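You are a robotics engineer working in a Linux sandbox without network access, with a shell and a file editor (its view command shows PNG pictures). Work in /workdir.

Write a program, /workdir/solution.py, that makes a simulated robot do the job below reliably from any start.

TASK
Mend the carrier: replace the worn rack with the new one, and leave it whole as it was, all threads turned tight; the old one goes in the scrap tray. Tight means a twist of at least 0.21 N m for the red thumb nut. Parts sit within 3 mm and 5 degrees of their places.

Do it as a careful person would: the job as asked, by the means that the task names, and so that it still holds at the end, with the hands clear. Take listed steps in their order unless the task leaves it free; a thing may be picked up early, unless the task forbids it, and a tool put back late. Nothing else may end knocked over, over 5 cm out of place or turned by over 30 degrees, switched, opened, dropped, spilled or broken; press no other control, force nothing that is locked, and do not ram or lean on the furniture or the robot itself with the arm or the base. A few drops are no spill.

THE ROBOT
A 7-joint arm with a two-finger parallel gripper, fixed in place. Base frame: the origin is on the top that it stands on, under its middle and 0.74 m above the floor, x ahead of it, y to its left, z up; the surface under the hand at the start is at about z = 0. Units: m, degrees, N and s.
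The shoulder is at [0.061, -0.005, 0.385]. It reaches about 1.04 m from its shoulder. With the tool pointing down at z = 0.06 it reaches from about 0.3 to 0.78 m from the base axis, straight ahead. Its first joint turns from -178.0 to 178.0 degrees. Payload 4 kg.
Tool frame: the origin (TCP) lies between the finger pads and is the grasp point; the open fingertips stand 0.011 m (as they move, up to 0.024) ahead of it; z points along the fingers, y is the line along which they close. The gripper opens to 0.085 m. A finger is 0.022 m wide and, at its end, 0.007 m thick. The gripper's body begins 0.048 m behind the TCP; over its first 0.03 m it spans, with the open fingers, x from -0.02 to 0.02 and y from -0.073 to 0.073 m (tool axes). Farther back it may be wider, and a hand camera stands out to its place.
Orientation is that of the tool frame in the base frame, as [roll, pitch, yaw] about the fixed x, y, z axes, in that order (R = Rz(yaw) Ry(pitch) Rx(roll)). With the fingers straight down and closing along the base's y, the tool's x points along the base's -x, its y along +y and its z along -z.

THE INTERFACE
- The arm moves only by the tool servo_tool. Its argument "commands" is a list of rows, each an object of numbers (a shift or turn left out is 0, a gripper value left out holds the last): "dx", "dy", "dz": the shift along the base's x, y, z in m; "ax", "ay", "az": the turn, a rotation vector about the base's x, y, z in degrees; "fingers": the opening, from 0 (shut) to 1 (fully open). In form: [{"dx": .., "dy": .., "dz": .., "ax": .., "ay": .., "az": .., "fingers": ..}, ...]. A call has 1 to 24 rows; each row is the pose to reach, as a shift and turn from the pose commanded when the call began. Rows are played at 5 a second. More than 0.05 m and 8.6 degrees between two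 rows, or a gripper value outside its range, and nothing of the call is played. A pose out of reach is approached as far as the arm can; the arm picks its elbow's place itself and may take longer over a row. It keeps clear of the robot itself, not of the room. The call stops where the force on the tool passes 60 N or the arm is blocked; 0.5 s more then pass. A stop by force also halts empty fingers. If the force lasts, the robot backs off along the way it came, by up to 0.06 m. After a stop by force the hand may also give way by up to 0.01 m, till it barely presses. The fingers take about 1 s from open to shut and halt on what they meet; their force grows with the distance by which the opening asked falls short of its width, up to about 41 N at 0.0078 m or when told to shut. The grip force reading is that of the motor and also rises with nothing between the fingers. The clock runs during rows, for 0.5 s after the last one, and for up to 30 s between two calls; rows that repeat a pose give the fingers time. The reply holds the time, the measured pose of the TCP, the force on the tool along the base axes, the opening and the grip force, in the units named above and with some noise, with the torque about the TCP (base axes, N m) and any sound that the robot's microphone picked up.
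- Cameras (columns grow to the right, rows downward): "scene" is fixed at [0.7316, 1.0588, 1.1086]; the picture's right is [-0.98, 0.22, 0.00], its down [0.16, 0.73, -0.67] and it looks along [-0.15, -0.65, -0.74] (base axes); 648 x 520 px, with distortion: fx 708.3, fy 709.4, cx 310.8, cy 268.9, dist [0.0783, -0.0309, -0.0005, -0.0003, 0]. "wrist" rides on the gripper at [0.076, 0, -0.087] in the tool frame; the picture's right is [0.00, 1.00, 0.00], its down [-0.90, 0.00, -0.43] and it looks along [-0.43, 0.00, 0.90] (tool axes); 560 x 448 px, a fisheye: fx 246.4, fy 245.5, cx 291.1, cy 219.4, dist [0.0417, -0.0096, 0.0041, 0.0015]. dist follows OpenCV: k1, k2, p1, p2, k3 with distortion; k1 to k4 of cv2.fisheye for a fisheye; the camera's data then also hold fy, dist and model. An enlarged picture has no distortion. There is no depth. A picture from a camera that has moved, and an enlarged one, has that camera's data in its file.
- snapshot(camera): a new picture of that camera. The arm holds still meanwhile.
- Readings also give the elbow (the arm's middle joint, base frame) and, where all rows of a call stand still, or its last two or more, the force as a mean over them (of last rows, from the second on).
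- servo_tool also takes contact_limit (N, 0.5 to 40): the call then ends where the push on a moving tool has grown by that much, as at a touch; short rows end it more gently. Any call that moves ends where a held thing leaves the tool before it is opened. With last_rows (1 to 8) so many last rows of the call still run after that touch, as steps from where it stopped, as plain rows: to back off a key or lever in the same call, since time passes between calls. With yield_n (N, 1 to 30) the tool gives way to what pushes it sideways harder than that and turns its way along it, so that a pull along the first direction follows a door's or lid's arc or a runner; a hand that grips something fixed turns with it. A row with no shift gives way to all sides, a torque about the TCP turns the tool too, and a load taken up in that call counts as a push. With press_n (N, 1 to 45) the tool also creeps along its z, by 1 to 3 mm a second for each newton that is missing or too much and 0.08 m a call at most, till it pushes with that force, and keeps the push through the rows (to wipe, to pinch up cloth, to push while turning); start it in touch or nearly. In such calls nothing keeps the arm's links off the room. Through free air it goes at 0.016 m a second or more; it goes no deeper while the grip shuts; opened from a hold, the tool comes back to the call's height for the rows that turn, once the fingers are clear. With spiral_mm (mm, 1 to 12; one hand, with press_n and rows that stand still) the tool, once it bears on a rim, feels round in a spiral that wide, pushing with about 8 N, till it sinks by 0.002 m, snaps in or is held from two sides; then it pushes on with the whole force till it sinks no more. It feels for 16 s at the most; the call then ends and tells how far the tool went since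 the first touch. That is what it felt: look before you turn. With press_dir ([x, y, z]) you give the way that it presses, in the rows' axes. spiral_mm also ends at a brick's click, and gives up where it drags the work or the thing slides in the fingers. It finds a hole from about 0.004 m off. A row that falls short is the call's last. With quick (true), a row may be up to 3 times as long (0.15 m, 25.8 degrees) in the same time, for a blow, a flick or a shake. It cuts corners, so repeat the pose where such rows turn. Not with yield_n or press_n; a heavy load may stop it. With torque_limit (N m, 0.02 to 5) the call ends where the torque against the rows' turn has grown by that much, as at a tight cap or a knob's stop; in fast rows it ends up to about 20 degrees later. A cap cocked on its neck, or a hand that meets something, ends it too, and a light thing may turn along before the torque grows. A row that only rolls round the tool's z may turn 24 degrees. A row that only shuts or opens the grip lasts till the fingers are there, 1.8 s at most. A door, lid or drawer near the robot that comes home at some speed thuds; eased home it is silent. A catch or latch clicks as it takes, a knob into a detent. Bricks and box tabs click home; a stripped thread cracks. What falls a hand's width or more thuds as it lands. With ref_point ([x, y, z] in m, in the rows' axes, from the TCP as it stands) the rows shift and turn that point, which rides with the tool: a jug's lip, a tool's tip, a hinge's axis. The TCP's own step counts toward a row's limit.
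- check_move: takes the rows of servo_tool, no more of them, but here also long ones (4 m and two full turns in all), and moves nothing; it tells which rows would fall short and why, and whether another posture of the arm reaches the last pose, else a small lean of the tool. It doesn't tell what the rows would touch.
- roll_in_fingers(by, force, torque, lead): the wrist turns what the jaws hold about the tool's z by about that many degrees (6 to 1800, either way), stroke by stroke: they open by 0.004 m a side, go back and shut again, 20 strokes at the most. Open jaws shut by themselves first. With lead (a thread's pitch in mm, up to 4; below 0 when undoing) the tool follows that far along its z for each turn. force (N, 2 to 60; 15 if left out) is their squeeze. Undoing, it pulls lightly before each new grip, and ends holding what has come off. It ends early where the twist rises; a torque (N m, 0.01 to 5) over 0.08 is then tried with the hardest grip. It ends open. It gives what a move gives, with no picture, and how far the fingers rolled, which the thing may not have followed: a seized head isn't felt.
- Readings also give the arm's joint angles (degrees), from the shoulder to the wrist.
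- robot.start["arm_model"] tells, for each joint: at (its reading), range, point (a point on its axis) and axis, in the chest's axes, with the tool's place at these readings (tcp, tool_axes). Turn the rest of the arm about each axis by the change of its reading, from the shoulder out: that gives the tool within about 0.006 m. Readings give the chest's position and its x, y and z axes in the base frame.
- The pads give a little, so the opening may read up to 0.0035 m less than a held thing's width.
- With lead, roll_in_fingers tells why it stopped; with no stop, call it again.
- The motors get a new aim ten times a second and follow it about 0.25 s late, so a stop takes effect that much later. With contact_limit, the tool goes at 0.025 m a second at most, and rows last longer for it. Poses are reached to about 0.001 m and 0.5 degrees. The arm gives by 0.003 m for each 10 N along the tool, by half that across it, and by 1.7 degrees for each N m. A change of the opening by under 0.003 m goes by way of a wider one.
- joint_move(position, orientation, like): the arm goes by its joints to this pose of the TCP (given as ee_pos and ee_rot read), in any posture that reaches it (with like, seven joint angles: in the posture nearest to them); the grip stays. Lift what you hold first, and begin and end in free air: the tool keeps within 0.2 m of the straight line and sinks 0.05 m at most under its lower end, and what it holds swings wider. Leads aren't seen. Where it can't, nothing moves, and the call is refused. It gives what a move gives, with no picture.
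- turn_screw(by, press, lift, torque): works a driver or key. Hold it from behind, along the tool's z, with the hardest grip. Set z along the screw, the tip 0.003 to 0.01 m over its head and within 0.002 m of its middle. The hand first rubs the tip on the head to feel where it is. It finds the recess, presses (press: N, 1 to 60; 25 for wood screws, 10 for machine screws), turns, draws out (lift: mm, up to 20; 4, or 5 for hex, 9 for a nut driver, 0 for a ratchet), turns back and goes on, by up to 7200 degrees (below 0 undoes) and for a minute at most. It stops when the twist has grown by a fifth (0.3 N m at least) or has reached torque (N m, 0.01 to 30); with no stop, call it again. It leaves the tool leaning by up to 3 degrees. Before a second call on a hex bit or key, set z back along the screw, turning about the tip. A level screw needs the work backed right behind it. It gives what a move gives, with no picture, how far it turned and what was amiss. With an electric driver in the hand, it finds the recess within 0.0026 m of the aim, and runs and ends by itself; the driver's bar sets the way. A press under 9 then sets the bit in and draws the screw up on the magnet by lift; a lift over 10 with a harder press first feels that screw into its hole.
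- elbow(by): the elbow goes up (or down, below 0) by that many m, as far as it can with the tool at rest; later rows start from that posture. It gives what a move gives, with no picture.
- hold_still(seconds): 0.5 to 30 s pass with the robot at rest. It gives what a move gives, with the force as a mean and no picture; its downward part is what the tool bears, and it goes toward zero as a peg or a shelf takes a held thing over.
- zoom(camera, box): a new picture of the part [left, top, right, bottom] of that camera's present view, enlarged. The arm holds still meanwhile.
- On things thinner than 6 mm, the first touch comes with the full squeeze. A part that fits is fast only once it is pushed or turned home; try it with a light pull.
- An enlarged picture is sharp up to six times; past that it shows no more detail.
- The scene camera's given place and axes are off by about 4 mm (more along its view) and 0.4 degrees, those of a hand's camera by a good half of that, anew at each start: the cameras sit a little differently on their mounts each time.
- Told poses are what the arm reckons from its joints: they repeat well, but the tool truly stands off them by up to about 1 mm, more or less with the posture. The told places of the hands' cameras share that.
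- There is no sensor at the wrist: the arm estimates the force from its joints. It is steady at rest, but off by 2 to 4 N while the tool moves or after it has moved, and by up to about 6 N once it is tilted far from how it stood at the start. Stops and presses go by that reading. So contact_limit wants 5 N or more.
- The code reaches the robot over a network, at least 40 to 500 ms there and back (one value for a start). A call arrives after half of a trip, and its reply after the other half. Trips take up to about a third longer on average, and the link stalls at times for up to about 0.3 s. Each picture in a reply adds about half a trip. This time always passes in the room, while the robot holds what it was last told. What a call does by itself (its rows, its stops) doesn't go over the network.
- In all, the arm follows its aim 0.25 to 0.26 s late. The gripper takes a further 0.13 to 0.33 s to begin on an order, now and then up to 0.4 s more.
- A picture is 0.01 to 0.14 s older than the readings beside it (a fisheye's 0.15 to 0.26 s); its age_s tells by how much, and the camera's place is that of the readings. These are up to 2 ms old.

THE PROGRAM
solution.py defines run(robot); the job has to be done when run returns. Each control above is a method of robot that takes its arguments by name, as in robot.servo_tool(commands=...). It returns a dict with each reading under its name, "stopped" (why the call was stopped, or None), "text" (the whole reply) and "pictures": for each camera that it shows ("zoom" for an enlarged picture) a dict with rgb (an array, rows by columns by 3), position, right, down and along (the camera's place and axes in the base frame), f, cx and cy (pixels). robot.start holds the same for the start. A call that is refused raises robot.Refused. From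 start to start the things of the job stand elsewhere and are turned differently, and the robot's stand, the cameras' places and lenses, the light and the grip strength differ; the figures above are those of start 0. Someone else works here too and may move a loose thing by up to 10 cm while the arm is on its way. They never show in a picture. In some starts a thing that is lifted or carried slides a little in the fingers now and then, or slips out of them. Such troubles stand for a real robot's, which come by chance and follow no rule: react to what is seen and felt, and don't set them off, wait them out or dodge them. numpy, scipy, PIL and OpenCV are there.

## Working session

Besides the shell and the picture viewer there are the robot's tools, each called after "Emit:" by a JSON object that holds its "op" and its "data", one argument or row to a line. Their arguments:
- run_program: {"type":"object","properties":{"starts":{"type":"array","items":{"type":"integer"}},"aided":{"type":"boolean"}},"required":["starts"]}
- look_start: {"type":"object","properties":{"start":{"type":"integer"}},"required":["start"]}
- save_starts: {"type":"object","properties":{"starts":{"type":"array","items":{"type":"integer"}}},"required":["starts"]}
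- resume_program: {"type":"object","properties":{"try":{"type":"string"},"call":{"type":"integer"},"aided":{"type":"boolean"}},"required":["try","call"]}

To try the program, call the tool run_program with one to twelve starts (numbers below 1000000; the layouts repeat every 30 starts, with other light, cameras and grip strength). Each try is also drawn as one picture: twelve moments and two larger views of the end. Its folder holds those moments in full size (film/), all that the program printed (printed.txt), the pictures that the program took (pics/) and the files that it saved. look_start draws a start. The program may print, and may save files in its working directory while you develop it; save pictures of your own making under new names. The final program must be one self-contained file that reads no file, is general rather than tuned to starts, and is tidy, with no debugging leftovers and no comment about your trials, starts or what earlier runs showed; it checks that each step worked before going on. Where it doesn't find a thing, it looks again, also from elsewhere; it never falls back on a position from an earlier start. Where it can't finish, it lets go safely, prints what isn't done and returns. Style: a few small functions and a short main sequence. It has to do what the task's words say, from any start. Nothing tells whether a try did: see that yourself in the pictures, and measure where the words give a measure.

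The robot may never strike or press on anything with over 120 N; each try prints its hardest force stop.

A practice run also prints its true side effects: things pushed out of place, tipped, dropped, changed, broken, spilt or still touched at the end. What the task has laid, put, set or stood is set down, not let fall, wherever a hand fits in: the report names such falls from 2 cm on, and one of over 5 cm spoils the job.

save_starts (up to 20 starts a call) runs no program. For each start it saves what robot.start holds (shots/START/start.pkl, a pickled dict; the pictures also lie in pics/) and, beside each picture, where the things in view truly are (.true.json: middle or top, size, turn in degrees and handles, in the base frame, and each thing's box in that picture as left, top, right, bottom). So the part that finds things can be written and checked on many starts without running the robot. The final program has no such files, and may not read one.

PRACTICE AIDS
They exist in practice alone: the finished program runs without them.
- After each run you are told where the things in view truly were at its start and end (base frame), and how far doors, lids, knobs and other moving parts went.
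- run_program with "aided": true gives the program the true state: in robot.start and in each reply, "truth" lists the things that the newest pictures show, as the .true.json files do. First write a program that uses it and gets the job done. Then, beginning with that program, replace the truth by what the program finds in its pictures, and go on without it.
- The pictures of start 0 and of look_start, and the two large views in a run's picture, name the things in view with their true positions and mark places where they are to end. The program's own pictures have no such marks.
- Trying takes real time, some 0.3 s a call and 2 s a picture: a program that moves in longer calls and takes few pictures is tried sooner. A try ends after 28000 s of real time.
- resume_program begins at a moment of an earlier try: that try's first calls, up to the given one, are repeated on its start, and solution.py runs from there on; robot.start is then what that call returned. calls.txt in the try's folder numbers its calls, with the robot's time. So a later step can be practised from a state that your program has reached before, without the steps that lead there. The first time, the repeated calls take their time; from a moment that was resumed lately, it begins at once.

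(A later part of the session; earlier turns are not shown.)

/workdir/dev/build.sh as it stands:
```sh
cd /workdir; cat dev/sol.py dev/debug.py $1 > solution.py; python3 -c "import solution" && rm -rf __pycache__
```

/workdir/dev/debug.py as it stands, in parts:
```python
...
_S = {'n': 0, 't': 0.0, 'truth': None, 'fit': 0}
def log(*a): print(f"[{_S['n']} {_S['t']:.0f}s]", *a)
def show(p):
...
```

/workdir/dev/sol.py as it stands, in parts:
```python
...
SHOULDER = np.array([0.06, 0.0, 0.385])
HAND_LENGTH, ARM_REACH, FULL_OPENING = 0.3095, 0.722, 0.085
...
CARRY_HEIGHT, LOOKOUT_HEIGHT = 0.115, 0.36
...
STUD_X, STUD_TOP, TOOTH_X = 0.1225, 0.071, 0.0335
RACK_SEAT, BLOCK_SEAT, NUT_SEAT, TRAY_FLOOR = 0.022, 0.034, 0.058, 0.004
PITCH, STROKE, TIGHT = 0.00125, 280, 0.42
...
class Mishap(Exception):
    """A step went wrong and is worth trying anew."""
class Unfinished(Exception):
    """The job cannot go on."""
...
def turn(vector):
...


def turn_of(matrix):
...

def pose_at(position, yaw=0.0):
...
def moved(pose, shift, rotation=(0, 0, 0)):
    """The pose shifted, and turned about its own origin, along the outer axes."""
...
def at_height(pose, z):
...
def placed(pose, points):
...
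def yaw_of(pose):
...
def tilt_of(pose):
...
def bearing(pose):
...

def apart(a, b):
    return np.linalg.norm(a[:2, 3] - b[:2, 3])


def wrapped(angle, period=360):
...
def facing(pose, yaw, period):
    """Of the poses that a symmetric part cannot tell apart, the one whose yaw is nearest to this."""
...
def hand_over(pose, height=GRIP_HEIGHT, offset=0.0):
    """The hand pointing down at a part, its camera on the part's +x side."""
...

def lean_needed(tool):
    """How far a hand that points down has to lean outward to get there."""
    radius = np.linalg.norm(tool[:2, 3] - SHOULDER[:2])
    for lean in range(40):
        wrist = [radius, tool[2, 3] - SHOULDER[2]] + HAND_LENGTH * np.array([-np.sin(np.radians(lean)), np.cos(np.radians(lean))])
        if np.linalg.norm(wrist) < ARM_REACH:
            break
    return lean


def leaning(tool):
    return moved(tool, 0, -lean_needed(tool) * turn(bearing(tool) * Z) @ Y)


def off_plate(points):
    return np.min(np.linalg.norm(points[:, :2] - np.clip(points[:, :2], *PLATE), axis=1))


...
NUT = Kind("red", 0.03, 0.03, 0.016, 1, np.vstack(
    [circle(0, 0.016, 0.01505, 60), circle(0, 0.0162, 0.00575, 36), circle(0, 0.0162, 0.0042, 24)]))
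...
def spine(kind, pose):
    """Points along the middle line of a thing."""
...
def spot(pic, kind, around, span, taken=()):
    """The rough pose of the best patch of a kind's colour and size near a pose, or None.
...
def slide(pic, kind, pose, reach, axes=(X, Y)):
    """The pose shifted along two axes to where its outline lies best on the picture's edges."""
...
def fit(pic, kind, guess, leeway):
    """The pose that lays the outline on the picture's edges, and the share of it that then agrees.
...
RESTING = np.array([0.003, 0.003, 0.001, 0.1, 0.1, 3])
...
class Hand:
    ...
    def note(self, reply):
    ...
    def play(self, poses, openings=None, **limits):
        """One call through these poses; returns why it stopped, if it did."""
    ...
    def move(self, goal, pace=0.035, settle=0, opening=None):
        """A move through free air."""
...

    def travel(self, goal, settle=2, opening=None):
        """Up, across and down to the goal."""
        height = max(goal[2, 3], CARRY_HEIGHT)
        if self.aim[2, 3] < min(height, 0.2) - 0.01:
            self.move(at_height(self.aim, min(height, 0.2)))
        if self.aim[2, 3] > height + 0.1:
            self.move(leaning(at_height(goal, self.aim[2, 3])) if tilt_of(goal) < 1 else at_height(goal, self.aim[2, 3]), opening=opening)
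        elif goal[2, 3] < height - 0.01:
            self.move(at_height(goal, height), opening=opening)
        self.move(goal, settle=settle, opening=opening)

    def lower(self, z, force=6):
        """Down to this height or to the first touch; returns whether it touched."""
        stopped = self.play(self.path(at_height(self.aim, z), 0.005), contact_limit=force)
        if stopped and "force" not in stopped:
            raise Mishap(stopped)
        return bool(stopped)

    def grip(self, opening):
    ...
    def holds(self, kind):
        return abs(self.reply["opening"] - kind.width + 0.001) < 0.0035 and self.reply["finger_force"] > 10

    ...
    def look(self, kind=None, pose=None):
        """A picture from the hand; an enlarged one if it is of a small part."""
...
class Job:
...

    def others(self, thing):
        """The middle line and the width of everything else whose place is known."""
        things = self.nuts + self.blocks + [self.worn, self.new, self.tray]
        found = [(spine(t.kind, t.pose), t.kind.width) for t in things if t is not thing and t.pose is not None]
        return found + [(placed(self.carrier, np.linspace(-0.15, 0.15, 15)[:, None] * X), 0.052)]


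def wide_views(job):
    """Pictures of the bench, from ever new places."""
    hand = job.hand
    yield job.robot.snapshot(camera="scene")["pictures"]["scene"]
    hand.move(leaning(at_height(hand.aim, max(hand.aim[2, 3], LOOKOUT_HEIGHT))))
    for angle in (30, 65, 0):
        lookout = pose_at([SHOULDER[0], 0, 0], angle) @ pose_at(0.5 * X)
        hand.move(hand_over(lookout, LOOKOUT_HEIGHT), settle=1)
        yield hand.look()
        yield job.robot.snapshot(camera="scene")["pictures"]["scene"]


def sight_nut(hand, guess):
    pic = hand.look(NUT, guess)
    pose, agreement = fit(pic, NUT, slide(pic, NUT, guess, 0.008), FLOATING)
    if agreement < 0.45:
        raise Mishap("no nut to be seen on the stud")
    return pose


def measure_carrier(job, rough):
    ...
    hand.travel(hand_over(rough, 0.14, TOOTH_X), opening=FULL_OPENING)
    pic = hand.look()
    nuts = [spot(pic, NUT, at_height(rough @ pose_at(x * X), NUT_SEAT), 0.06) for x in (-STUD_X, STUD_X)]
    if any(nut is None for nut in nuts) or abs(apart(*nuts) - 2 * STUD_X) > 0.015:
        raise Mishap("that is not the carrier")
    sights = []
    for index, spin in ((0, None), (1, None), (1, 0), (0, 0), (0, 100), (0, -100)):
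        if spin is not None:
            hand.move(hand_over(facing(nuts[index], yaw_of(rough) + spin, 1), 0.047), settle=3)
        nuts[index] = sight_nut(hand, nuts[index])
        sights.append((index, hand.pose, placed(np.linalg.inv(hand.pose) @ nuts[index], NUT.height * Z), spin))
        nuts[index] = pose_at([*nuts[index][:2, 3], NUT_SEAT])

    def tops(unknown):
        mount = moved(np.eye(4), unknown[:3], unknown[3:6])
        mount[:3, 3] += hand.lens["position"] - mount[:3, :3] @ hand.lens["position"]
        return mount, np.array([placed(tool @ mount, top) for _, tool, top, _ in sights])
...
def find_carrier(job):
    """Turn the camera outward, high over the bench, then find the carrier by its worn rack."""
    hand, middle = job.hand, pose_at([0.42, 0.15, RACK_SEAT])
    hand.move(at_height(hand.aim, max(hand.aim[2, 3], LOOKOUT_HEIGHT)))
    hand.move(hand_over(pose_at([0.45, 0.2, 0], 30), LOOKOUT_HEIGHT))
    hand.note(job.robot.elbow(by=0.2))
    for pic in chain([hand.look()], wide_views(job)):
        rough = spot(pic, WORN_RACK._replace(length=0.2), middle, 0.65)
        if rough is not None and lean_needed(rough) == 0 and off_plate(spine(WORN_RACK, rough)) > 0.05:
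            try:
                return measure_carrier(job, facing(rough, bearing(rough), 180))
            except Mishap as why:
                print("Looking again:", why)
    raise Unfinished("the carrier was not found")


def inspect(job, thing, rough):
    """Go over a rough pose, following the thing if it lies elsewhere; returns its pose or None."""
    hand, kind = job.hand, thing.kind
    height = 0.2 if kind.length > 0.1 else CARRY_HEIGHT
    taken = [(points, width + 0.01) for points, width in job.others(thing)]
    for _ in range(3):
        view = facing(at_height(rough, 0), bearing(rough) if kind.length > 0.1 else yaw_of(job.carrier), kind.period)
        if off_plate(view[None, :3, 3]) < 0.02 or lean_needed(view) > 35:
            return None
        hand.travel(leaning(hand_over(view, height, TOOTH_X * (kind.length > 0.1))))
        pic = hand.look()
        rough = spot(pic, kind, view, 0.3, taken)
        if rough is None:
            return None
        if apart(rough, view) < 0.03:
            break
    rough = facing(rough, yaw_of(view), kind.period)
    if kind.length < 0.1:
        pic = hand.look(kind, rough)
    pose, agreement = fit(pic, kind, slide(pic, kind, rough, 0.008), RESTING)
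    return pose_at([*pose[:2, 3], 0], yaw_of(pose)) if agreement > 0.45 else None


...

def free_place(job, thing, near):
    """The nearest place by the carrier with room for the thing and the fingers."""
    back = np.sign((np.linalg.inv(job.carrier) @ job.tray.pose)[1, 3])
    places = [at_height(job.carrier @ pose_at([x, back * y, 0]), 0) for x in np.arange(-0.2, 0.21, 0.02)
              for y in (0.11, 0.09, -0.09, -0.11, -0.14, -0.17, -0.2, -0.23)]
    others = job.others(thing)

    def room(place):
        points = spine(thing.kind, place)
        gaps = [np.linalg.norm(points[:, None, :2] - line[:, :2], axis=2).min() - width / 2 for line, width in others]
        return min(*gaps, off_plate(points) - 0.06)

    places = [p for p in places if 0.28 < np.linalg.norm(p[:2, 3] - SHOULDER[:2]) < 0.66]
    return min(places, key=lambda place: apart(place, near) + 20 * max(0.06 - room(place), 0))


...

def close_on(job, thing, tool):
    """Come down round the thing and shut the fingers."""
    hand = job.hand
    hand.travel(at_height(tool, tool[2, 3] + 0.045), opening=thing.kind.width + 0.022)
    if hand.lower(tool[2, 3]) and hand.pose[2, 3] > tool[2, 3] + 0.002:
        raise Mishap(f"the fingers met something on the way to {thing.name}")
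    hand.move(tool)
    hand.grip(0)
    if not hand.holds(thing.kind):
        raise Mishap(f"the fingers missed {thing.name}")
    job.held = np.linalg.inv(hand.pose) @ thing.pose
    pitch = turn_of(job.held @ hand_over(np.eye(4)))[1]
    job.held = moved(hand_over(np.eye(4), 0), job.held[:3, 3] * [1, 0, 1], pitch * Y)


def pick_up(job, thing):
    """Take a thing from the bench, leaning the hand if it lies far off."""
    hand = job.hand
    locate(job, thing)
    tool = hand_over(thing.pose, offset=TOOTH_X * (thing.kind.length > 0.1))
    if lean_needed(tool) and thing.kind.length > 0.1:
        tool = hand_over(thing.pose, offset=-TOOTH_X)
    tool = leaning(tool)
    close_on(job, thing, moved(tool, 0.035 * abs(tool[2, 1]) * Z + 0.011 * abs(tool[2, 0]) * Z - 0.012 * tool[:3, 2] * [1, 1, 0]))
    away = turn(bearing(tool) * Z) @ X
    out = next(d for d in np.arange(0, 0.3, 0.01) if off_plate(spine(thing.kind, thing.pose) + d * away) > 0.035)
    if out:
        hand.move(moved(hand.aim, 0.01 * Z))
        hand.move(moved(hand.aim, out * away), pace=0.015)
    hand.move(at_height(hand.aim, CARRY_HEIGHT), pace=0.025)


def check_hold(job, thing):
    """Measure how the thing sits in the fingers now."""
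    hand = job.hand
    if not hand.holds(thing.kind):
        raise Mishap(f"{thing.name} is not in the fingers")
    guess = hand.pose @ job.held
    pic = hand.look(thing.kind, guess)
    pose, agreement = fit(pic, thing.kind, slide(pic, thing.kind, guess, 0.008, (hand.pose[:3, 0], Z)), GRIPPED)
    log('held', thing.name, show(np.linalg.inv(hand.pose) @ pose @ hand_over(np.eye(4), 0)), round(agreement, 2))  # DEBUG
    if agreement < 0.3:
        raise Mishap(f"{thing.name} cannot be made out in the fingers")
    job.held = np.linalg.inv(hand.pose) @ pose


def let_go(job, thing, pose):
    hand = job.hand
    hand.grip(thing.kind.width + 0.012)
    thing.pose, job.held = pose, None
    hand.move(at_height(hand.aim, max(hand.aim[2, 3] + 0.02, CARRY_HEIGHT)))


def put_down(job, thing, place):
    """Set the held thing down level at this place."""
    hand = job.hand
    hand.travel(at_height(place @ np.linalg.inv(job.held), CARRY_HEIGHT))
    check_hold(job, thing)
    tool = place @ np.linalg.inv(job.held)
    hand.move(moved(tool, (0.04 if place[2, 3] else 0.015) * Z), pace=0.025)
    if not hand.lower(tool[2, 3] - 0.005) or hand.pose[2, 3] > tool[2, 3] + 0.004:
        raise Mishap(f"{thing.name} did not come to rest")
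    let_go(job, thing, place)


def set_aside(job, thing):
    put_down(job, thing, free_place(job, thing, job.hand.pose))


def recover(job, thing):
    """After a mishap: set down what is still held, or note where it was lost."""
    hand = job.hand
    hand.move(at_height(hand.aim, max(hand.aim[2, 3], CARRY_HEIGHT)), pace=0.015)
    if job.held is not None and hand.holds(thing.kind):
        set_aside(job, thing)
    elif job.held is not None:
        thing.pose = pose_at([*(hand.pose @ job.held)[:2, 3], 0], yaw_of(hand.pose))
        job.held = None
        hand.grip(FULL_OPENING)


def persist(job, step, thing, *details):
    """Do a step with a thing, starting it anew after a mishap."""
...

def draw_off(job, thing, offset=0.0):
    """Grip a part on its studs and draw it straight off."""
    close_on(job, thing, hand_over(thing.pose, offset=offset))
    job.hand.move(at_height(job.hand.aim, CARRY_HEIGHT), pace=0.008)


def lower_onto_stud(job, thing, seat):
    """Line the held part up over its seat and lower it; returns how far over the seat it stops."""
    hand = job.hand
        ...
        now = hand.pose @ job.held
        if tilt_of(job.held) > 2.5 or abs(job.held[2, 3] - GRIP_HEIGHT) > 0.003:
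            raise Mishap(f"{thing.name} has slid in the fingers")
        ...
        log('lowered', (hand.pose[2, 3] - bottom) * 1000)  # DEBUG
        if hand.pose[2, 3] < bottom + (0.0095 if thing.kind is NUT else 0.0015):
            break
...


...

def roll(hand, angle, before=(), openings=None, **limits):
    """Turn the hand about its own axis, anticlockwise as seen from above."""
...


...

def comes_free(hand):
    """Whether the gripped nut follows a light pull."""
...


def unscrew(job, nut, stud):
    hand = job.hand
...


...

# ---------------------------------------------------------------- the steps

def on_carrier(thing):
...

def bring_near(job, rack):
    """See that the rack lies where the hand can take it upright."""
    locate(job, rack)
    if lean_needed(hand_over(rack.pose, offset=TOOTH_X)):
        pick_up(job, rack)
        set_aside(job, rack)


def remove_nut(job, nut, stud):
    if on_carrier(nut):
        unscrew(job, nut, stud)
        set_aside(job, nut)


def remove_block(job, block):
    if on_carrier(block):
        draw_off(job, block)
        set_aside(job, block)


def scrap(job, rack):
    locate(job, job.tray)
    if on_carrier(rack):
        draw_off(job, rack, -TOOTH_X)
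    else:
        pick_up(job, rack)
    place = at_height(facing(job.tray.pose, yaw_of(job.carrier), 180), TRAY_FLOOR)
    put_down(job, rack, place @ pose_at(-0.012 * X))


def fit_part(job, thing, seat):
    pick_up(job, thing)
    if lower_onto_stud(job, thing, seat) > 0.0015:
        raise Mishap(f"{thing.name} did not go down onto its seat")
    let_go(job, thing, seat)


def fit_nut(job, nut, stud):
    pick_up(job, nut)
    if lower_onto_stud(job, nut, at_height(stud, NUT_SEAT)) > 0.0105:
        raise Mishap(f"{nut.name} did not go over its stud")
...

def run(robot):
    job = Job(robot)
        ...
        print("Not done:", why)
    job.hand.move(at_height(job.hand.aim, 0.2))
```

```bash
cd /workdir && grep -n -B6 -A3 "missed" runs/009_start14/printed.txt | cut -c1-260 | head -30; ls runs/009_start14/film
```

```text
38-[29 55s] located the new rack (807.3,278.6,0.0|0.00,0.00,-65.57)
39-[30 58s] ## servo 4 pos:[0.7911,0.3085,0.1156]|rot:[-164.9,-0.3,-65.4]|F:[1.9,0.2,1.7]|T:[-0.16,0.26,0.04]|op:0.0563|ff:0.1|q:[27.1,75.8,20.8,28.8,-22.5,62.2,-81.8]
40-[31 59s] ## servo 3 pos:[0.7909,0.3084,0.0823]|rot:[-164.9,-0.3,-65.4]|F:[-1.0,1.3,0.7]|MF:[0.13,0.2,0.06]|T:[-0.37,-0.16,-0.11]|op:0.0563|ff:0.0|q:[27.1,78.1,20.4,29.5,-22.8,59.2,-81.4]
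41-[32 62s] ## servo 9 pos:[0.7907,0.3076,0.0369]|rot:[-164.9,-0.3,-65.5]|F:[-1.4,1.4,0.6]|T:[-0.34,-0.28,-0.16]|op:0.0563|ff:0.1|q:[26.8,82.2,20.0,28.4,-23.1,56.2,-81.4]
42-[33 63s] ## servo 1 pos:[0.7906,0.3081,0.0373]|rot:[-164.9,-0.3,-65.4]|F:[-1.4,0.9,0.6]|MF:[-1.62,1.15,0.63]|T:[-0.3,-0.25,-0.15]|op:0.0563|ff:0.0|q:[26.9,82.2,20.0,28.4,-23.0,56.2,-81.4]
43-[34 66s] ## servo 1 pos:[0.7905,0.3081,0.0378]|rot:[-165.0,-0.2,-65.5]|F:[0.0,0.6,1.9]|MF:[-0.6,0.75,1.31]|T:[-0.28,0.0,-0.19]|op:0.0385|ff:36.2|q:[26.8,82.2,20.0,28.3,-23.0,56.3,-81.6]
44:Trying again: the fingers missed the new rack
45-[35 68s] ## servo 6 pos:[0.7912,0.3075,0.115]|rot:[-165.0,-0.2,-65.4]|F:[1.0,0.8,-3.0]|T:[-0.2,0.18,0.07]|op:0.0364|ff:37.2|q:[26.8,75.8,20.2,28.8,-22.1,62.3,-81.7]
46-[35 68s] STEP bring_near the new rack 1
47-[36 69s] ## servo 3 pos:[0.79,0.3062,0.1985]|rot:[-165.2,-0.4,-65.5]|F:[1.0,0.7,-2.0]|T:[-0.09,0.07,-0.13]|op:0.0364|ff:36.8|q:[26.2,71.5,20.7,22.9,-20.9,72.3,-83.5]
00_0s.png
01_13s.png
02_27s.png
03_36s.png
04_47s.png
05_58s.png
06_72s.png
07_85s.png
08_97s.png
09_105s.png
10_117s.png
11_128s.png
```

```bash
cd /workdir && cp dev/sol.py dev/sol_v1.py && python3 - <<'E'
s=open('dev/sol.py').read()
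def rep(a,b,n=1):
    global s
    assert s.count(a)>=1,a
    s=s.replace(a,b) if n==0 else s.replace(a,b,n)
def cut(a,b,new):
    global s
    i=s.index(a); j=s.index(b,i) if b else len(s)
    s=s[:i]+new+s[j:]

rep('''def apart(a, b):''','''def radius(pose):
    return np.linalg.norm(pose[:2, 3] - SHOULDER[:2])


def apart(a, b):''')
cut('def lean_needed','def off_plate','''def lean_needed(tool):
    """How far a hand that points down has to lean outward to get there."""
    leans = np.radians(np.arange(41))
    wrist = np.hypot(radius(tool) - HAND_LENGTH * np.sin(leans), tool[2, 3] - SHOULDER[2] + HAND_LENGTH * np.cos(leans))
    return np.count_nonzero(wrist > ARM_REACH)


def leaning(tool):
    return moved(tool, 0, -lean_needed(tool) * turn(bearing(tool) * Z) @ Y)


def aloft(angle, distance, yaw):
    """The hand pointing down from over everything on the bench."""
    return hand_over(pose_at(SHOULDER * X + min(distance, 0.6) * turn(angle * Z) @ X, yaw), LOOKOUT_HEIGHT)


''')
cut('    def travel(self','    def lower(self','''    def rise(self, z=CARRY_HEIGHT, pace=0.035):
        if self.aim[2, 3] < z - 0.005:
            self.move(at_height(self.aim, z), pace)

    def survey(self, angle, distance=0.5):
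        """Up, and to a lookout in this direction."""
        self.rise()
        if self.aim[2, 3] < LOOKOUT_HEIGHT - 0.01:
            self.move(aloft(bearing(self.aim), radius(self.aim), yaw_of(self.aim)))
        self.move(aloft(angle, distance, angle), settle=2)

    def travel(self, goal, settle=2, opening=None):
        """Up, across and down to the goal."""
        self.rise()
        if self.aim[2, 3] > LOOKOUT_HEIGHT - 0.05:
            self.move(aloft(bearing(goal), radius(goal), yaw_of(goal)), opening=opening)
        if goal[2, 3] < CARRY_HEIGHT - 0.01:
            self.move(at_height(goal, CARRY_HEIGHT), opening=opening)
        self.move(goal, settle=settle, opening=opening)

''')
rep('''        return abs(self.reply["opening"] - kind.width + 0.001) < 0.0035 and self.reply["finger_force"] > 10''',
    '''        return abs(self.reply["opening"] - kind.width - 0.001) < 0.0055 and self.reply["finger_force"] > 10''')
cut('def wide_views','def sight_nut','''def wide_views(job):
    """Pictures of the bench, from ever new places."""
    for angle in (30, 65, 0, -30):
        yield job.robot.snapshot(camera="scene")["pictures"]["scene"]
        job.hand.survey(angle)
        yield job.hand.look()


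''')
cut('    hand, middle = job.hand, pose_at([0.42','    for pic in chain([hand.look()]','''    hand, middle = job.hand, pose_at([0.42, 0.15, RACK_SEAT])
    hand.survey(28, 0.44)
    hand.note(job.robot.elbow(by=0.2))
''')
cut('def inspect','def free_place','''def measure(job, thing, near, span):
    """The pose of a thing that rests near a pose, seen from where the hand is; None if it isn't there."""
    kind, pic = thing.kind, job.hand.look()
    rough = spot(pic, kind, near, span, job.others(thing, 0.01))
    if rough is None:
        return None
    rough = facing(rough, bearing(rough) if kind.length > 0.1 else yaw_of(job.carrier), kind.period)
    if kind.length < 0.1:
        pic = job.hand.look(kind, rough)
    pose, agreement = fit(pic, kind, slide(pic, kind, rough, 0.008), RESTING)
    return pose_at([*pose[:2, 3], near[2, 3]], yaw_of(pose)) if agreement > 0.45 else None


def inspect(job, thing, pose):
    """Measure a thing from close by, following it if it lies elsewhere; None if it isn't there."""
    for _ in range(3):
        if pose is None or off_plate(pose[None, :3, 3]) < 0.02 or lean_needed(pose) > 35:
            return None
        view = hand_over(pose, 0.2, TOOTH_X) if thing.kind.length > 0.1 else hand_over(pose, CARRY_HEIGHT)
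        job.hand.travel(leaning(view), opening=FULL_OPENING)
        last, pose = pose, measure(job, thing, pose, 0.3)
        if pose is not None and apart(last, pose) < 0.03:
            return pose


def search(job, thing):
    """The places where a thing may lie: where it was last, then wherever it shows from high up."""
    yield thing.pose
    for pic in wide_views(job):
        rough = spot(pic, thing.kind, pose_at([0.42, 0.15, 0]), 0.65, job.others(thing, 0.04))
        if rough is not None:
            job.hand.survey(bearing(rough), max(radius(rough) - 0.03, 0.35))
            yield measure(job, thing, rough, 0.3)


def locate(job, thing):
    """Measure where a loose thing lies now."""
    for rough in search(job, thing):
        pose = inspect(job, thing, rough)
        if pose is not None:
            thing.pose = pose
            log('located', thing.name, show(pose))  # DEBUG
            return
    raise Unfinished(f"{thing.name} was not found")


''')
rep('''    def others(self, thing):
        """The middle line and the width of everything else whose place is known."""''','''    def others(self, thing, margin=0.0):
        """The middle line and the width of everything else whose place is known."""''')
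rep('''t.kind.width) for t in things''','''t.kind.width + margin) for t in things''')
rep('''[:, None] * X), 0.052)]''','''[:, None] * X), 0.052 + margin)]''')
rep('''0.28 < np.linalg.norm(p[:2, 3] - SHOULDER[:2]) < 0.66]''','''0.28 < radius(p) < 0.66]''')

cut('def close_on','def check_hold','''def close_on(job, thing, tool):
    """Come down round the thing and shut the fingers."""
    hand, opening = job.hand, thing.kind.width + 0.022
    tool = moved(tool, (0.035 * abs(tool[2, 1]) + 0.011 * abs(tool[2, 0])) * Z - 0.012 * tool[:3, 2] * [1, 1, 0])
    hand.travel(moved(tool, 0.045 * Z), opening=opening)
    if hand.lower(tool[2, 3]) and hand.pose[2, 3] > tool[2, 3] + 0.002:
        raise Mishap(f"the fingers met something on the way to {thing.name}")
    hand.move(tool)
    hand.grip(0)
    if not hand.holds(thing.kind):
        hand.grip(opening)
        raise Mishap(f"the fingers missed {thing.name}")
    held = np.linalg.inv(hand.pose) @ thing.pose
    pitch = turn_of(held @ hand_over(np.eye(4)))[1]
    job.held = moved(hand_over(np.eye(4), 0), held[:3, 3] * [1, 0, 1], pitch * Y)


def pick_up(job, thing):
    """Take a thing from the bench, leaning the hand if it lies far off."""
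    hand = job.hand
    locate(job, thing)
    tool = hand_over(thing.pose, offset=TOOTH_X * (thing.kind.length > 0.1))
    if lean_needed(tool) and thing.kind.length > 0.1:
        tool = hand_over(thing.pose, offset=-TOOTH_X)
    close_on(job, thing, leaning(tool))
    away = turn(bearing(tool) * Z) @ X
    out = next(d for d in np.arange(0, 0.3, 0.01) if off_plate(spine(thing.kind, thing.pose) + d * away) > 0.035)
    if out:
        hand.move(moved(hand.aim, 0.01 * Z))
        hand.move(moved(hand.aim, out * away), pace=0.015)
    hand.rise(pace=0.025)


''')
cut('def let_go','def set_aside','''def let_go(job, thing, pose):
    job.hand.grip(thing.kind.width + 0.012)
    thing.pose, job.held = pose, None
    job.hand.rise()


def put_down(job, thing, place):
    """Set the held thing down level at this place."""
    hand = job.hand
    hand.travel(at_height(place @ np.linalg.inv(job.held), CARRY_HEIGHT))
    check_hold(job, thing)
    tool = place @ np.linalg.inv(job.held)
    hand.move(moved(tool, 0.045 * Z), pace=0.025)
    if not hand.lower(tool[2, 3] - 0.008) or hand.pose[2, 3] > tool[2, 3] + 0.008:
        raise Mishap(f"{thing.name} did not come to rest")
    log('put down', (hand.pose[2, 3] - tool[2, 3]) * 1000)  # DEBUG
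    let_go(job, thing, place)


''')
rep('''    hand.move(at_height(hand.aim, max(hand.aim[2, 3], CARRY_HEIGHT)), pace=0.015)
''','''    hand.rise(pace=0.015)
''')
cut('def draw_off','def lower_onto_stud','''def draw_off(job, thing, tool):
    """Grip a part on its studs and draw it straight off."""
    close_on(job, thing, tool)
    job.hand.rise(pace=0.008)


''')
cut('def roll(hand','def comes_free','''def roll(hand, stud, heading):
    """Poses that turn the hand about its axis till its camera is so far anticlockwise of outward."""
    angle = heading - wrapped(yaw_of(hand.aim) - bearing(stud))
    count = int(abs(angle) / 23.5) + 1
    return [moved(hand.aim, 0, angle * (i + 1) / count * Z) for i in range(count)]


def twist(hand, stud, way):
    """Turn to the end of the wrist's stroke: way is 1 to undo and -1 to do up."""
    stopped = hand.play(roll(hand, stud, way * STROKE / 2))
    if stopped:
        raise Mishap(stopped)


def stroke(job, nut, way):
    """Take a new grip on a nut on its stud, and turn it."""
    hand, stud = job.hand, nut.pose
    hand.grip(NUT.width + 0.012)
    poses = roll(hand, stud, -way * STROKE / 2) + [hand_over(facing(stud, bearing(stud) - way * STROKE / 2, 1e-6))] * 2
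    stopped = hand.play(poses, {len(poses) - 1: 0})
    if stopped or not hand.holds(NUT):
        raise Mishap(stopped or f"the fingers missed {nut.name}")
    twist(hand, stud, way)
    nut.pose = at_height(stud, min(stud[2, 3] + way * PITCH * STROKE / 360, THREAD_END))


''')
rep('RACK_SEAT, BLOCK_SEAT, NUT_SEAT, TRAY_FLOOR = 0.022, 0.034, 0.058, 0.004','RACK_SEAT, BLOCK_SEAT, NUT_SEAT, THREAD_END, TRAY_FLOOR = 0.022, 0.034, 0.058, 0.0657, 0.004')
cut('def unscrew','# ---------------------------------------------------------------- the steps','''def unscrew(job, nut):
    """Undo a nut and lift it off."""
    hand = job.hand
    close_on(job, nut, hand_over(nut.pose))
    held, job.held = job.held, None
    try:
        for _ in range(14):
            stroke(job, nut, 1)
            if nut.pose[2, 3] > THREAD_END - 0.0005 and comes_free(hand):
                job.held = held
                return hand.rise(pace=0.01)
        raise Mishap(f"{nut.name} does not come off")
    finally:
        if job.held is None:
            hand.grip(NUT.width + 0.012)


def sight_height(job, nut):
    """Let go of a nut on its stud and measure how high it stands."""
    hand = job.hand
    hand.grip(NUT.width + 0.012)
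    hand.play(roll(hand, nut.pose, 0) + roll(hand, nut.pose, 0)[-1:] * 2)
    seen = sight_nut(hand, nut.pose)
    ray = seen[:3, 3] + NUT.height * Z - placed(hand.pose, hand.lens["position"])
    miss = (nut.pose - seen)[:3, 3]
    height = seen[2, 3] + ray[2] * (miss[:2] @ ray[:2]) / (ray[:2] @ ray[:2])
    log('nut height', show(seen), 'expected', show(nut.pose), 'height', round(height * 1000, 2))  # DEBUG
    return height


def screw_down(job, nut, stud):
    """Turn the held nut, which stands on the end of its stud, down and tight."""
    hand = job.hand
    nut.pose, job.held = at_height(stud, THREAD_END), None
    try:
        hand.move(at_height(hand.aim, hand.pose[2, 3] - 0.001))
        twist(hand, stud, 1)
        twist(hand, stud, -1)
        nut.pose = moved(nut.pose, -PITCH * STROKE / 360 * Z)
        while nut.pose[2, 3] > NUT_SEAT + 0.0015:
            stroke(job, nut, -1)
        if sight_height(job, nut) > nut.pose[2, 3] + 0.003:
            nut.pose = at_height(stud, THREAD_END)
            raise Mishap(f"{nut.name} has not taken the thread")
        for _ in range(3):
            hand.grip(0)
            reply = hand.note(job.robot.roll_in_fingers(by=720, lead=1000 * PITCH, torque=TIGHT))
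            hand.aim = hand.pose
            if "rose to the torque" in reply["text"]:
                break
        else:
            raise Mishap(f"{nut.name} does not get tight")
        nut.pose = at_height(stud, NUT_SEAT)
        if sight_height(job, nut) > NUT_SEAT + 0.002:
            raise Mishap(f"{nut.name} has jammed short of its seat")
    finally:
        hand.grip(NUT.width + 0.012)
    hand.rise()


''')
cut('def bring_near','def run(robot)','''def bring_near(job, rack):
    """See that the rack lies where the hand can take it upright."""
    locate(job, rack)
    if lean_needed(hand_over(rack.pose, offset=TOOTH_X)):
        pick_up(job, rack)
        set_aside(job, rack)


def remove_nut(job, nut):
    if on_carrier(nut):
        unscrew(job, nut)
        set_aside(job, nut)


def remove_block(job, block):
    if on_carrier(block):
        draw_off(job, block, hand_over(block.pose))
        set_aside(job, block)


def scrap(job, rack):
    locate(job, job.tray)
    side = -1 if radius(job.tray.pose) > 0.5 else 1
    place = at_height(facing(job.tray.pose, yaw_of(job.carrier), 180), TRAY_FLOOR) @ pose_at(0.012 * side * X)
    if on_carrier(rack):
        lean = 1.3 * lean_needed(hand_over(place, offset=side * TOOTH_X))
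        draw_off(job, rack, hand_over(rack.pose, offset=side * TOOTH_X) @ moved(np.eye(4), 0, lean * Y))
    else:
        pick_up(job, rack)
    put_down(job, rack, place)


def fit_part(job, thing, seat):
    pick_up(job, thing)
    if lower_onto_stud(job, thing, seat) > 0.0015:
        raise Mishap(f"{thing.name} did not go down onto its seat")
    let_go(job, thing, seat)


def fit_nut(job, nut, stud):
    if on_carrier(nut):
        unscrew(job, nut)
    else:
        pick_up(job, nut)
    if lower_onto_stud(job, nut, at_height(stud, THREAD_END)) > 0.0025:
        raise Mishap(f"{nut.name} did not go over its stud")
    screw_down(job, nut, stud)


def mend(job):
    find_carrier(job)
    locate(job, job.tray)
    persist(job, bring_near, job.new)
    for nut, block in zip(job.nuts, job.blocks):
        persist(job, remove_nut, nut)
        persist(job, remove_block, block)
    persist(job, scrap, job.worn)
    persist(job, fit_part, job.new, job.carrier)
    for block, stud in zip(job.blocks, job.studs):
        persist(job, fit_part, block, at_height(stud, BLOCK_SEAT))
    for nut, stud in zip(job.nuts, job.studs):
        persist(job, fit_nut, nut, stud)


''')
rep('''hand.pose[2, 3] < bottom + (0.0095 if thing.kind is NUT else 0.0015)''','''hand.pose[2, 3] < bottom + 0.0015''')
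rep('''        if tilt_of(job.held) > 2.5 or''','''        if tilt_of(job.held) > 2.5 or''')
rep('''    job.hand.move(at_height(job.hand.aim, 0.2))''','''    job.hand.rise(0.2)''')
open('dev/sol.py','w').write(s)

d=open('dev/debug.py').read()
d=d.replace('''def log(*a): print(f"[{_S['n']} {_S['t']:.0f}s]", *a)''','''_print = print
def log(*a):
    with open('log.txt', 'a') as f: _print(f"[{_S['n']} {_S['t']:.0f}s]", *a, file=f)
def print(*a):
    log('PRINT', *a); _print(f"[{_S['n']} {_S['t']:.0f}s]", *a)''')
open('dev/debug.py','w').write(d)
E
sh dev/build.sh && echo ok
```

```text
ok
```

```bash
cd /workdir && python3 - <<'E'
s=open('dev/sol.py').read()
s=s.replace("hand_over(facing(stud, bearing(stud) - way * STROKE / 2, 1e-6))","hand_over(pose_at(stud[:3, 3], bearing(stud) - way * STROKE / 2))")
s=s.replace("hand_over(facing(nuts[index], yaw_of(rough) + spin, 1), 0.047)","hand_over(pose_at(nuts[index][:3, 3], yaw_of(rough) + spin), 0.047)")
open('dev/sol.py','w').write(s)
E
sh dev/build.sh
```

```text
(no output)
```

Emit:
{"op": "run_program", "data": {
  "starts": [0,14,7,2],
  "aided": true
}}

```text
start 0: the program ran to its end; ended at 826 s after 313 calls; force stops 0; side effects: none; picture: runs/010_start0/film.png
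truly, at the start (base frame, m): rack middle [0.726, 0.365, 0.018], turned 1.0 degrees; green end block middle [0.592, 0.246, 0.046], turned -135.0 degrees; green end block middle [0.419, 0.072, 0.046], turned -135.0 degrees; red thumb nut middle [0.592, 0.246, 0.066], turned -135.0 degrees; red thumb nut middle [0.419, 0.072, 0.066], turned -135.0 degrees; worn rack middle [0.506, 0.159, 0.04], turned -135.0 degrees; mend scrap top [0.389, -0.134, 0.004], turned -135.0 degrees
truly, at the end (base frame, m): rack middle [0.506, 0.159, 0.04], turned 45.0 degrees; green end block middle [0.593, 0.246, 0.046], turned -135.0 degrees; green end block middle [0.419, 0.072, 0.046], turned -135.0 degrees; red thumb nut middle [0.592, 0.246, 0.066], turned 144.0 degrees; red thumb nut middle [0.419, 0.072, 0.066], turned 172.0 degrees; worn rack middle [0.395, -0.127, 0.022], turned -135.0 degrees; mend scrap top [0.389, -0.134, 0.004], turned -135.0 degrees; leaflet middle [0.738, -0.063, 0.133], turned -139.0 degrees
[37 71s] Trying again: the fingers met something on the way to the new rack
[312 824s] The carrier is mended.

start 14: the program ran to its end; ended at 645 s after 280 calls; force stops 0; side effects: mend rack is still touched; picture: runs/010_start14/film.png
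truly, at the start (base frame, m): rack middle [0.806, 0.28, 0.018], turned -65.0 degrees; green end block middle [0.628, 0.281, 0.046], turned -135.0 degrees; green end block middle [0.454, 0.108, 0.046], turned -135.0 degrees; red thumb nut middle [0.628, 0.281, 0.066], turned -135.0 degrees; red thumb nut middle [0.454, 0.108, 0.066], turned -135.0 degrees; worn rack middle [0.541, 0.194, 0.04], turned -135.0 degrees; mend scrap top [0.424, -0.099, 0.004], turned -135.0 degrees; scrap tray middle [0.424, -0.099, 0.018], turned -135.0 degrees; leaflet middle [0.753, -0.103, 0.133], turned -133.0 degrees
truly, at the end (base frame, m): rack middle [0.54, 0.193, 0.189], turned 46.0 degrees; green end block middle [0.506, 0.287, 0.012], turned -135.0 degrees; green end block middle [0.337, 0.118, 0.012], turned -135.0 degrees; red thumb nut middle [0.562, 0.343, 0.008], turned 178.0 degrees; red thumb nut middle [0.392, 0.173, 0.008], turned -163.0 degrees; worn rack middle [0.431, -0.093, 0.022], turned -135.0 degrees; leaflet middle [0.753, -0.103, 0.133], turned -133.0 degrees; scrap tray middle [0.424, -0.099, 0.018], turned -135.0 degrees
[42 84s] Trying again: stopped in row 11: the held thing left the tool; the commanded pose is now the measured one
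[177 460s] Trying again: the new rack has slid in the fingers
[194 490s] Trying again: the new rack has slid in the fingers
[211 520s] Trying again: the new rack has slid in the fingers
[228 550s] Trying again: the new rack cannot be made out in the fingers
[245 580s] Trying again: the new rack has slid in the fingers
[262 610s] Trying again: the new rack has slid in the fingers
[279 642s] Trying again: the new rack has slid in the fingers
[279 642s] Not done: the new rack kept going amiss

start 7: the program ran to its end; ended at 521 s after 280 calls; force stops 0; side effects: mend block1 is still touched; picture: runs/010_start7/film.png
truly, at the start (base frame, m): rack middle [0.102, 0.431, 0.018], turned -79.0 degrees; green end block middle [0.308, 0.245, 0.046], turned 0.0 degrees; green end block middle [0.553, 0.245, 0.046], turned 0.0 degrees; red thumb nut middle [0.308, 0.245, 0.066], turned 0.0 degrees; red thumb nut middle [0.553, 0.245, 0.066], turned 0.0 degrees; worn rack middle [0.43, 0.245, 0.04], turned 0.0 degrees; mend scrap top [0.72, 0.37, 0.004], turned 0.0 degrees
truly, at the end (base frame, m): rack middle [0.43, 0.245, 0.04], turned 180.0 degrees; green end block middle [0.308, 0.245, 0.185], turned 0.0 degrees; green end block middle [0.492, 0.334, 0.012], turned 1.0 degrees; red thumb nut middle [0.31, 0.155, 0.008], turned -107.0 degrees; red thumb nut middle [0.55, 0.155, 0.008], turned -127.0 degrees; worn rack middle [0.712, 0.373, 0.022], turned 0.0 degrees; mend scrap top [0.72, 0.37, 0.004], turned 0.0 degrees; leaflet middle [0.491, 0.547, 0.133], turned -3.0 degrees
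[171 380s] Trying again: the near block has slid in the fingers
[189 403s] Trying again: the near block has slid in the fingers
[207 427s] Trying again: the near block has slid in the fingers
[225 450s] Trying again: the near block has slid in the fingers
[243 473s] Trying again: the near block has slid in the fingers
[261 496s] Trying again: the near block has slid in the fingers
[279 520s] Trying again: the near block has slid in the fingers
[279 520s] Not done: the near block kept going amiss

start 2: the program ran to its end; ended at 551 s after 310 calls; force stops 0; side effects: mend block2 is still touched; picture: runs/010_start2/film.png
truly, at the start (base frame, m): rack middle [0.64, 0.216, 0.018], turned 37.0 degrees; green end block middle [0.522, 0.316, 0.046], turned -135.0 degrees; green end block middle [0.348, 0.143, 0.046], turned -135.0 degrees; red thumb nut middle [0.522, 0.316, 0.066], turned -135.0 degrees; red thumb nut middle [0.348, 0.143, 0.066], turned -135.0 degrees; worn rack middle [0.435, 0.23, 0.04], turned -135.0 degrees; mend scrap top [0.318, -0.064, 0.004], turned -135.0 degrees
truly, at the end (base frame, m): rack middle [0.435, 0.229, 0.04], turned 45.0 degrees; green end block middle [0.513, 0.435, 0.012], turned -135.0 degrees; green end block middle [0.348, 0.144, 0.185], turned -135.0 degrees; red thumb nut middle [0.455, 0.378, 0.008], turned 169.0 degrees; red thumb nut middle [0.286, 0.208, 0.008], turned -175.0 degrees; worn rack middle [0.324, -0.056, 0.022], turned -135.0 degrees; mend scrap top [0.318, -0.064, 0.004], turned -135.0 degrees; scrap tray middle [0.318, -0.064, 0.018], turned -135.0 degrees; leaflet middle [0.695, 0.001, 0.133], turned -138.0 degrees
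[176 378s] Trying again: the near block did not go down onto its seat
[196 405s] Trying again: the near block did not go down onto its seat
[218 434s] Trying again: the near block did not go down onto its seat
[243 466s] Trying again: the near block did not go down onto its seat
[267 496s] Trying again: the near block did not go down onto its seat
[289 524s] Trying again: the near block did not go down onto its seat
[309 550s] Trying again: the near block did not go down onto its seat
[309 550s] Not done: the near block kept going amiss
```

```bash
cd /workdir; grep -v '##' runs/010_start0/log.txt | grep -v ' spot ' | cut -c1-170 | sed -n '8,200p'
```

```text
[22 41s] fit7 red (389.2,-137.2,-8.8|-0.05,2.25,45.04) q=0.94 n=88 ERR [ 0.7 -2.7 -9.3] yaw 0.0 tilt 0
[25 47s] fit8 red (387.0,-135.9,-0.7|0.01,-0.61,45.00) q=0.93 n=88 ERR [-2.1 -2.1 -1.2] yaw -0.0 tilt 0
[25 47s] located the scrap tray (387.0,-135.9,0.0|0.00,0.00,45.00)
[25 47s] STEP bring_near the new rack 0
[29 55s] fit9 white (727.1,365.7,2.1|0.57,-0.05,1.10) q=0.86 n=247 ERR [1.1 0.6 2.1] yaw 0.1 tilt 0
[32 60s] fit10 white (727.4,364.6,2.3|0.01,-0.90,1.11) q=0.86 n=288 ERR [ 1.1 -0.4  2.3] yaw 0.1 tilt 0
[32 60s] located the new rack (727.4,364.6,0.0|0.00,0.00,1.11)
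[34 63s] fit11 white (727.9,364.7,4.7|0.05,-1.47,1.13) q=0.80 n=288 ERR [ 1.5 -0.4  4.7] yaw 0.1 tilt 0
[34 63s] located the new rack (727.9,364.7,0.0|0.00,0.00,1.13)
[37 71s] PRINT Trying again: the fingers met something on the way to the new rack
[38 74s] STEP bring_near the new rack 1
[40 76s] fit12 white (769.3,319.3,0.7|0.49,-0.04,0.10) q=0.86 n=303 ERR [1.3 0.1 0.7] yaw 0.1 tilt 0
[42 78s] fit13 white (768.6,319.0,2.0|0.12,-1.24,0.08) q=0.84 n=288 ERR [ 0.2 -0.   2. ] yaw 0.1 tilt 0
[42 78s] located the new rack (768.6,319.0,0.0|0.00,0.00,0.08)
[44 81s] fit14 white (769.3,318.9,2.3|0.03,-0.90,0.09) q=0.84 n=288 ERR [ 1.  -0.1  2.3] yaw 0.1 tilt 0
[44 81s] located the new rack (769.3,318.9,0.0|0.00,0.00,0.09)
[52 96s] fit15 white (681.3,206.7,86.0|-0.91,-0.05,44.65) q=0.65 n=209 ERR [ 0.1 -0.1  0. ] yaw -0.4 tilt 1
[52 96s] held the new rack (33.1,0.1,31.7|-0.63,-5.05,0.23) 0.65
[54 102s] put down -0.29418926798832623
[56 105s] STEP remove_nut the near nut 0
[88 211s] fit16 red (357.8,136.9,88.1|0.42,-1.35,44.99) q=0.78 n=120 ERR [ 0.7 -0.2  0.1] yaw -0.0 tilt 0
[88 211s] held the near nut (-0.2,0.4,27.2|0.22,1.05,0.00) 0.78
[90 217s] put down 0.6745853144132403
[92 220s] STEP remove_block the near block 0
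[99 232s] fit17 green (526.0,51.1,79.8|0.36,-1.58,45.02) q=0.72 n=126 ERR [-1.2 -2.2 -2.2] yaw 0.0 tilt 0
[99 232s] held the near block (-1.0,0.2,35.1|0.06,1.78,-0.03) 0.72
[101 238s] put down -1.227101684246501
[103 241s] STEP remove_nut the far nut 0
[135 358s] fit18 red (529.2,308.0,88.3|-0.12,-1.09,44.80) q=0.84 n=120 ERR [ 1.1 -0.1  0.3] yaw -0.2 tilt 0
[135 358s] held the far nut (1.2,0.1,26.9|-0.12,1.09,-0.00) 0.84
[137 363s] put down 0.43779022459308065
[139 366s] STEP remove_block the far block 0
[146 378s] fit19 green (582.7,362.1,85.0|0.03,-1.62,44.92) q=0.83 n=126 ERR [-0.5 -1.1 -2. ] yaw -0.1 tilt 0
[146 378s] held the far block (-0.2,-0.0,30.0|0.23,1.92,-0.01) 0.83
[148 383s] put down -1.7776804746898225
[150 386s] STEP scrap the worn rack 0
[152 391s] fit20 red (387.5,-136.2,-1.1|-0.00,-0.77,45.00) q=0.86 n=88 ERR [-1.7 -2.3 -1.6] yaw 0.0 tilt 0
[152 391s] located the scrap tray (387.5,-136.2,0.0|0.00,0.00,45.00)
[160 409s] fit21 yellow (396.4,-127.3,85.7|0.03,-0.00,44.90) q=0.55 n=276 ERR [ 0.4 -0.3 -1.3] yaw -0.1 tilt 0
[160 409s] held the worn rack (-32.7,0.1,29.4|-0.07,-0.10,0.10) 0.55
[162 415s] put down -0.744214238738168
[164 418s] STEP fit_part the new rack 0
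[166 422s] fit22 white (682.3,207.6,1.4|0.09,-0.42,45.09) q=0.89 n=292 ERR [1.3 0.4 1.4] yaw 0.1 tilt 0
[166 422s] located the new rack (682.3,207.6,0.0|0.00,0.00,45.09)
[174 436s] fit23 white (505.7,158.1,79.1|0.02,0.36,45.15) q=0.54 n=276 ERR [0.8 0.2 0.1] yaw 0.1 tilt 0
[174 436s] held the new rack (-34.1,0.2,26.8|-0.08,-0.56,-0.15) 0.54
[174 436s] align [ 0.2871  0.2209 -0.0619] -0.204933428047525
[176 439s] fit24 white (505.7,158.2,79.1|-0.00,0.31,45.14) q=0.53 n=276 ERR [0.8 0.3 0.1] yaw 0.1 tilt 0
[176 439s] held the new rack (-34.1,0.2,26.7|-0.10,-0.51,-0.14) 0.53
[176 439s] align [ 0.2401  0.1846 -0.1471] -0.19725001653523577
[178 441s] fit25 white (505.7,158.4,78.6|0.01,0.23,44.62) q=0.54 n=276 ERR [ 0.7 -0.5  0.6] yaw -0.4 tilt 0
[178 441s] held the new rack (-34.2,0.1,26.6|-0.09,-0.53,-0.12) 0.54
[178 441s] align [ 0.314  -0.0516  0.3978] 0.3178027042934559
[180 448s] lowered 0.38080669436817843
[182 450s] STEP fit_part the near block 0
[185 453s] fit26 green (527.7,52.2,-3.9|-0.08,-0.13,44.93) q=0.78 n=126 ERR [-0.3 -1.8 -3.9] yaw -0.1 tilt 0
[185 453s] located the near block (527.7,52.2,0.0|0.00,0.00,44.93)
[193 468s] fit27 green (419.3,71.8,77.1|-0.13,-1.58,44.59) q=0.83 n=126 ERR [-0.9 -1.4 -1.9] yaw -0.4 tilt 0
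[193 468s] held the near block (-0.1,0.1,29.7|-0.33,1.68,0.20) 0.83
[193 468s] align [-0.1362  0.0109  1.8803] 0.347691885440355
[194 472s] lowered -2.280302124196561
[196 475s] STEP fit_part the far block 0
[199 478s] fit28 green (583.7,362.8,-1.7|-0.06,4.11,44.98) q=0.68 n=126 ERR [ 0.3 -0.6 -1.7] yaw -0.0 tilt 0
[199 478s] located the far block (583.7,362.8,0.0|0.00,0.00,44.98)
[207 494s] fit29 green (593.3,245.4,77.0|-0.11,-1.91,44.59) q=0.67 n=126 ERR [-1.  -1.8 -2. ] yaw -0.4 tilt 0
[207 494s] held the far block (-1.4,0.1,30.0|-0.01,1.91,0.21) 0.67
[207 494s] align [-0.6344 -0.4884  1.9842] 0.34936807162745254
[209 496s] fit30 green (593.2,244.4,78.7|-0.11,-1.93,45.26) q=0.65 n=126 ERR [-1.1 -1.8 -2.3] yaw 0.3 tilt 0
[209 496s] held the far block (-1.2,0.3,30.0|-0.01,1.93,0.04) 0.65
[209 496s] align [-0.4836  0.5172  0.2608] -0.3221403783230983
[211 499s] fit31 green (592.2,245.6,79.3|-0.05,-1.80,44.65) q=0.65 n=126 ERR [-1.1 -1.7 -2.7] yaw -0.3 tilt 0
[211 499s] held the far block (-1.4,0.2,29.8|-0.05,1.80,0.15) 0.65
[211 499s] align [ 0.4667 -0.6352 -0.35  ] 0.289733491243112
[213 503s] lowered 32.449978429701474
[214 506s] lowered -1.95002157029852
[216 509s] STEP fit_nut the near nut 0
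[219 512s] fit32 red (357.3,136.9,-0.1|-0.00,-0.43,45.00) q=0.97 n=120 ERR [ 0.3 -0.2 -0.1] yaw 0.0 tilt 0
[219 512s] located the near nut (357.3,136.9,0.0|0.00,0.00,45.00)
[227 526s] fit33 red (420.4,72.3,79.8|0.15,-0.95,44.80) q=0.81 n=120 ERR [0.3 0.2 0.8] yaw -0.2 tilt 0
[227 526s] held the near nut (0.2,0.1,28.5|0.25,0.85,0.00) 0.81
[227 526s] align [-1.1891 -0.4534 -0.7645] 0.0
[229 529s] fit34 red (419.2,72.4,79.3|0.17,-1.01,44.80) q=0.81 n=120 ERR [ 1.2 -0.7  0.3] yaw -0.2 tilt 0
[229 529s] held the near nut (0.2,0.3,28.3|0.27,0.91,0.00) 0.81
[229 529s] align [-0.0644 -0.5877 -0.3222] 0.0
[231 532s] fit35 red (418.8,71.5,79.1|0.10,-0.97,44.80) q=0.81 n=120 ERR [ 0.7 -0.6  0.1] yaw -0.2 tilt 0
[231 532s] held the near nut (-0.1,0.3,28.4|0.20,0.87,0.00) 0.81
[231 532s] align [ 0.3615  0.3767 -0.0941] 0.0
[233 536s] lowered 0.09369117477642241
[257 619s] fit36 red (419.2,72.0,58.6|-0.06,-0.34,44.94) q=0.92 n=120 ERR [ 0.1 -0.1 -0.4] yaw -0.1 tilt 0
[257 619s] nut height (419.2,72.0,58.6|-0.06,-0.34,44.94) expected (419.2,71.8,58.9|0.00,0.00,44.94) height 58.63
[262 655s] fit37 red (419.1,71.6,57.6|-0.02,-0.06,44.94) q=0.90 n=120 ERR [ 0.1 -0.4 -0.4] yaw -0.1 tilt 0
[262 655s] nut height (419.1,71.6,57.6|-0.02,-0.06,44.94) expected (419.2,71.8,58.0|0.00,0.00,44.94) height 57.85
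[264 658s] STEP fit_nut the far nut 0
[267 660s] fit38 red (528.4,306.1,-0.0|-0.00,-0.13,45.00) q=0.94 n=120 ERR [ 0.4 -0.9 -0. ] yaw -0.0 tilt 0
[267 660s] located the far nut (528.4,306.1,0.0|0.00,0.00,45.00)
[275 675s] fit39 red (593.3,245.2,79.4|-0.69,-1.09,44.91) q=0.78 n=120 ERR [1.1 0.2 0.4] yaw -0.1 tilt 1
[275 675s] held the far nut (0.9,0.3,27.0|-0.59,1.19,-0.00) 0.78
[275 675s] align [-0.594  -0.302  -0.3806] 0.0
[277 678s] fit40 red (593.3,245.3,79.5|-0.68,-1.12,44.91) q=0.79 n=120 ERR [1.2 0.2 0.5] yaw -0.1 tilt 1
[277 678s] held the far nut (0.8,0.5,26.9|-0.58,1.22,-0.00) 0.79
[277 678s] align [-0.6479 -0.3356 -0.5315] 0.0
[279 680s] fit41 red (592.0,244.5,78.4|-0.61,-1.17,44.91) q=0.80 n=120 ERR [ 0.9 -0.5  0.4] yaw -0.1 tilt 1
[279 680s] held the far nut (0.7,0.4,26.9|-0.51,1.27,-0.01) 0.8
[279 680s] align [0.6433 0.4023 0.6425] 0.0
[281 684s] lowered 0.057892508667223286
[305 779s] fit42 red (592.8,244.9,58.5|0.03,-0.27,44.94) q=0.87 n=120 ERR [ 0.8 -1.1 -0.5] yaw -0.1 tilt 0
[305 779s] nut height (592.8,244.9,58.5|0.03,-0.27,44.94) expected (592.7,244.9,58.9|0.00,0.00,44.94) height 58.34
[310 822s] fit43 red (593.0,245.0,58.1|-0.02,-0.65,44.94) q=0.89 n=120 ERR [ 1.  -1.   0.1] yaw -0.1 tilt 0
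[310 822s] nut height (593.0,245.0,58.1|-0.02,-0.65,44.94) expected (592.7,244.9,58.0|0.00,0.00,44.94) height 57.62
[312 824s] PRINT The carrier is mended.
```

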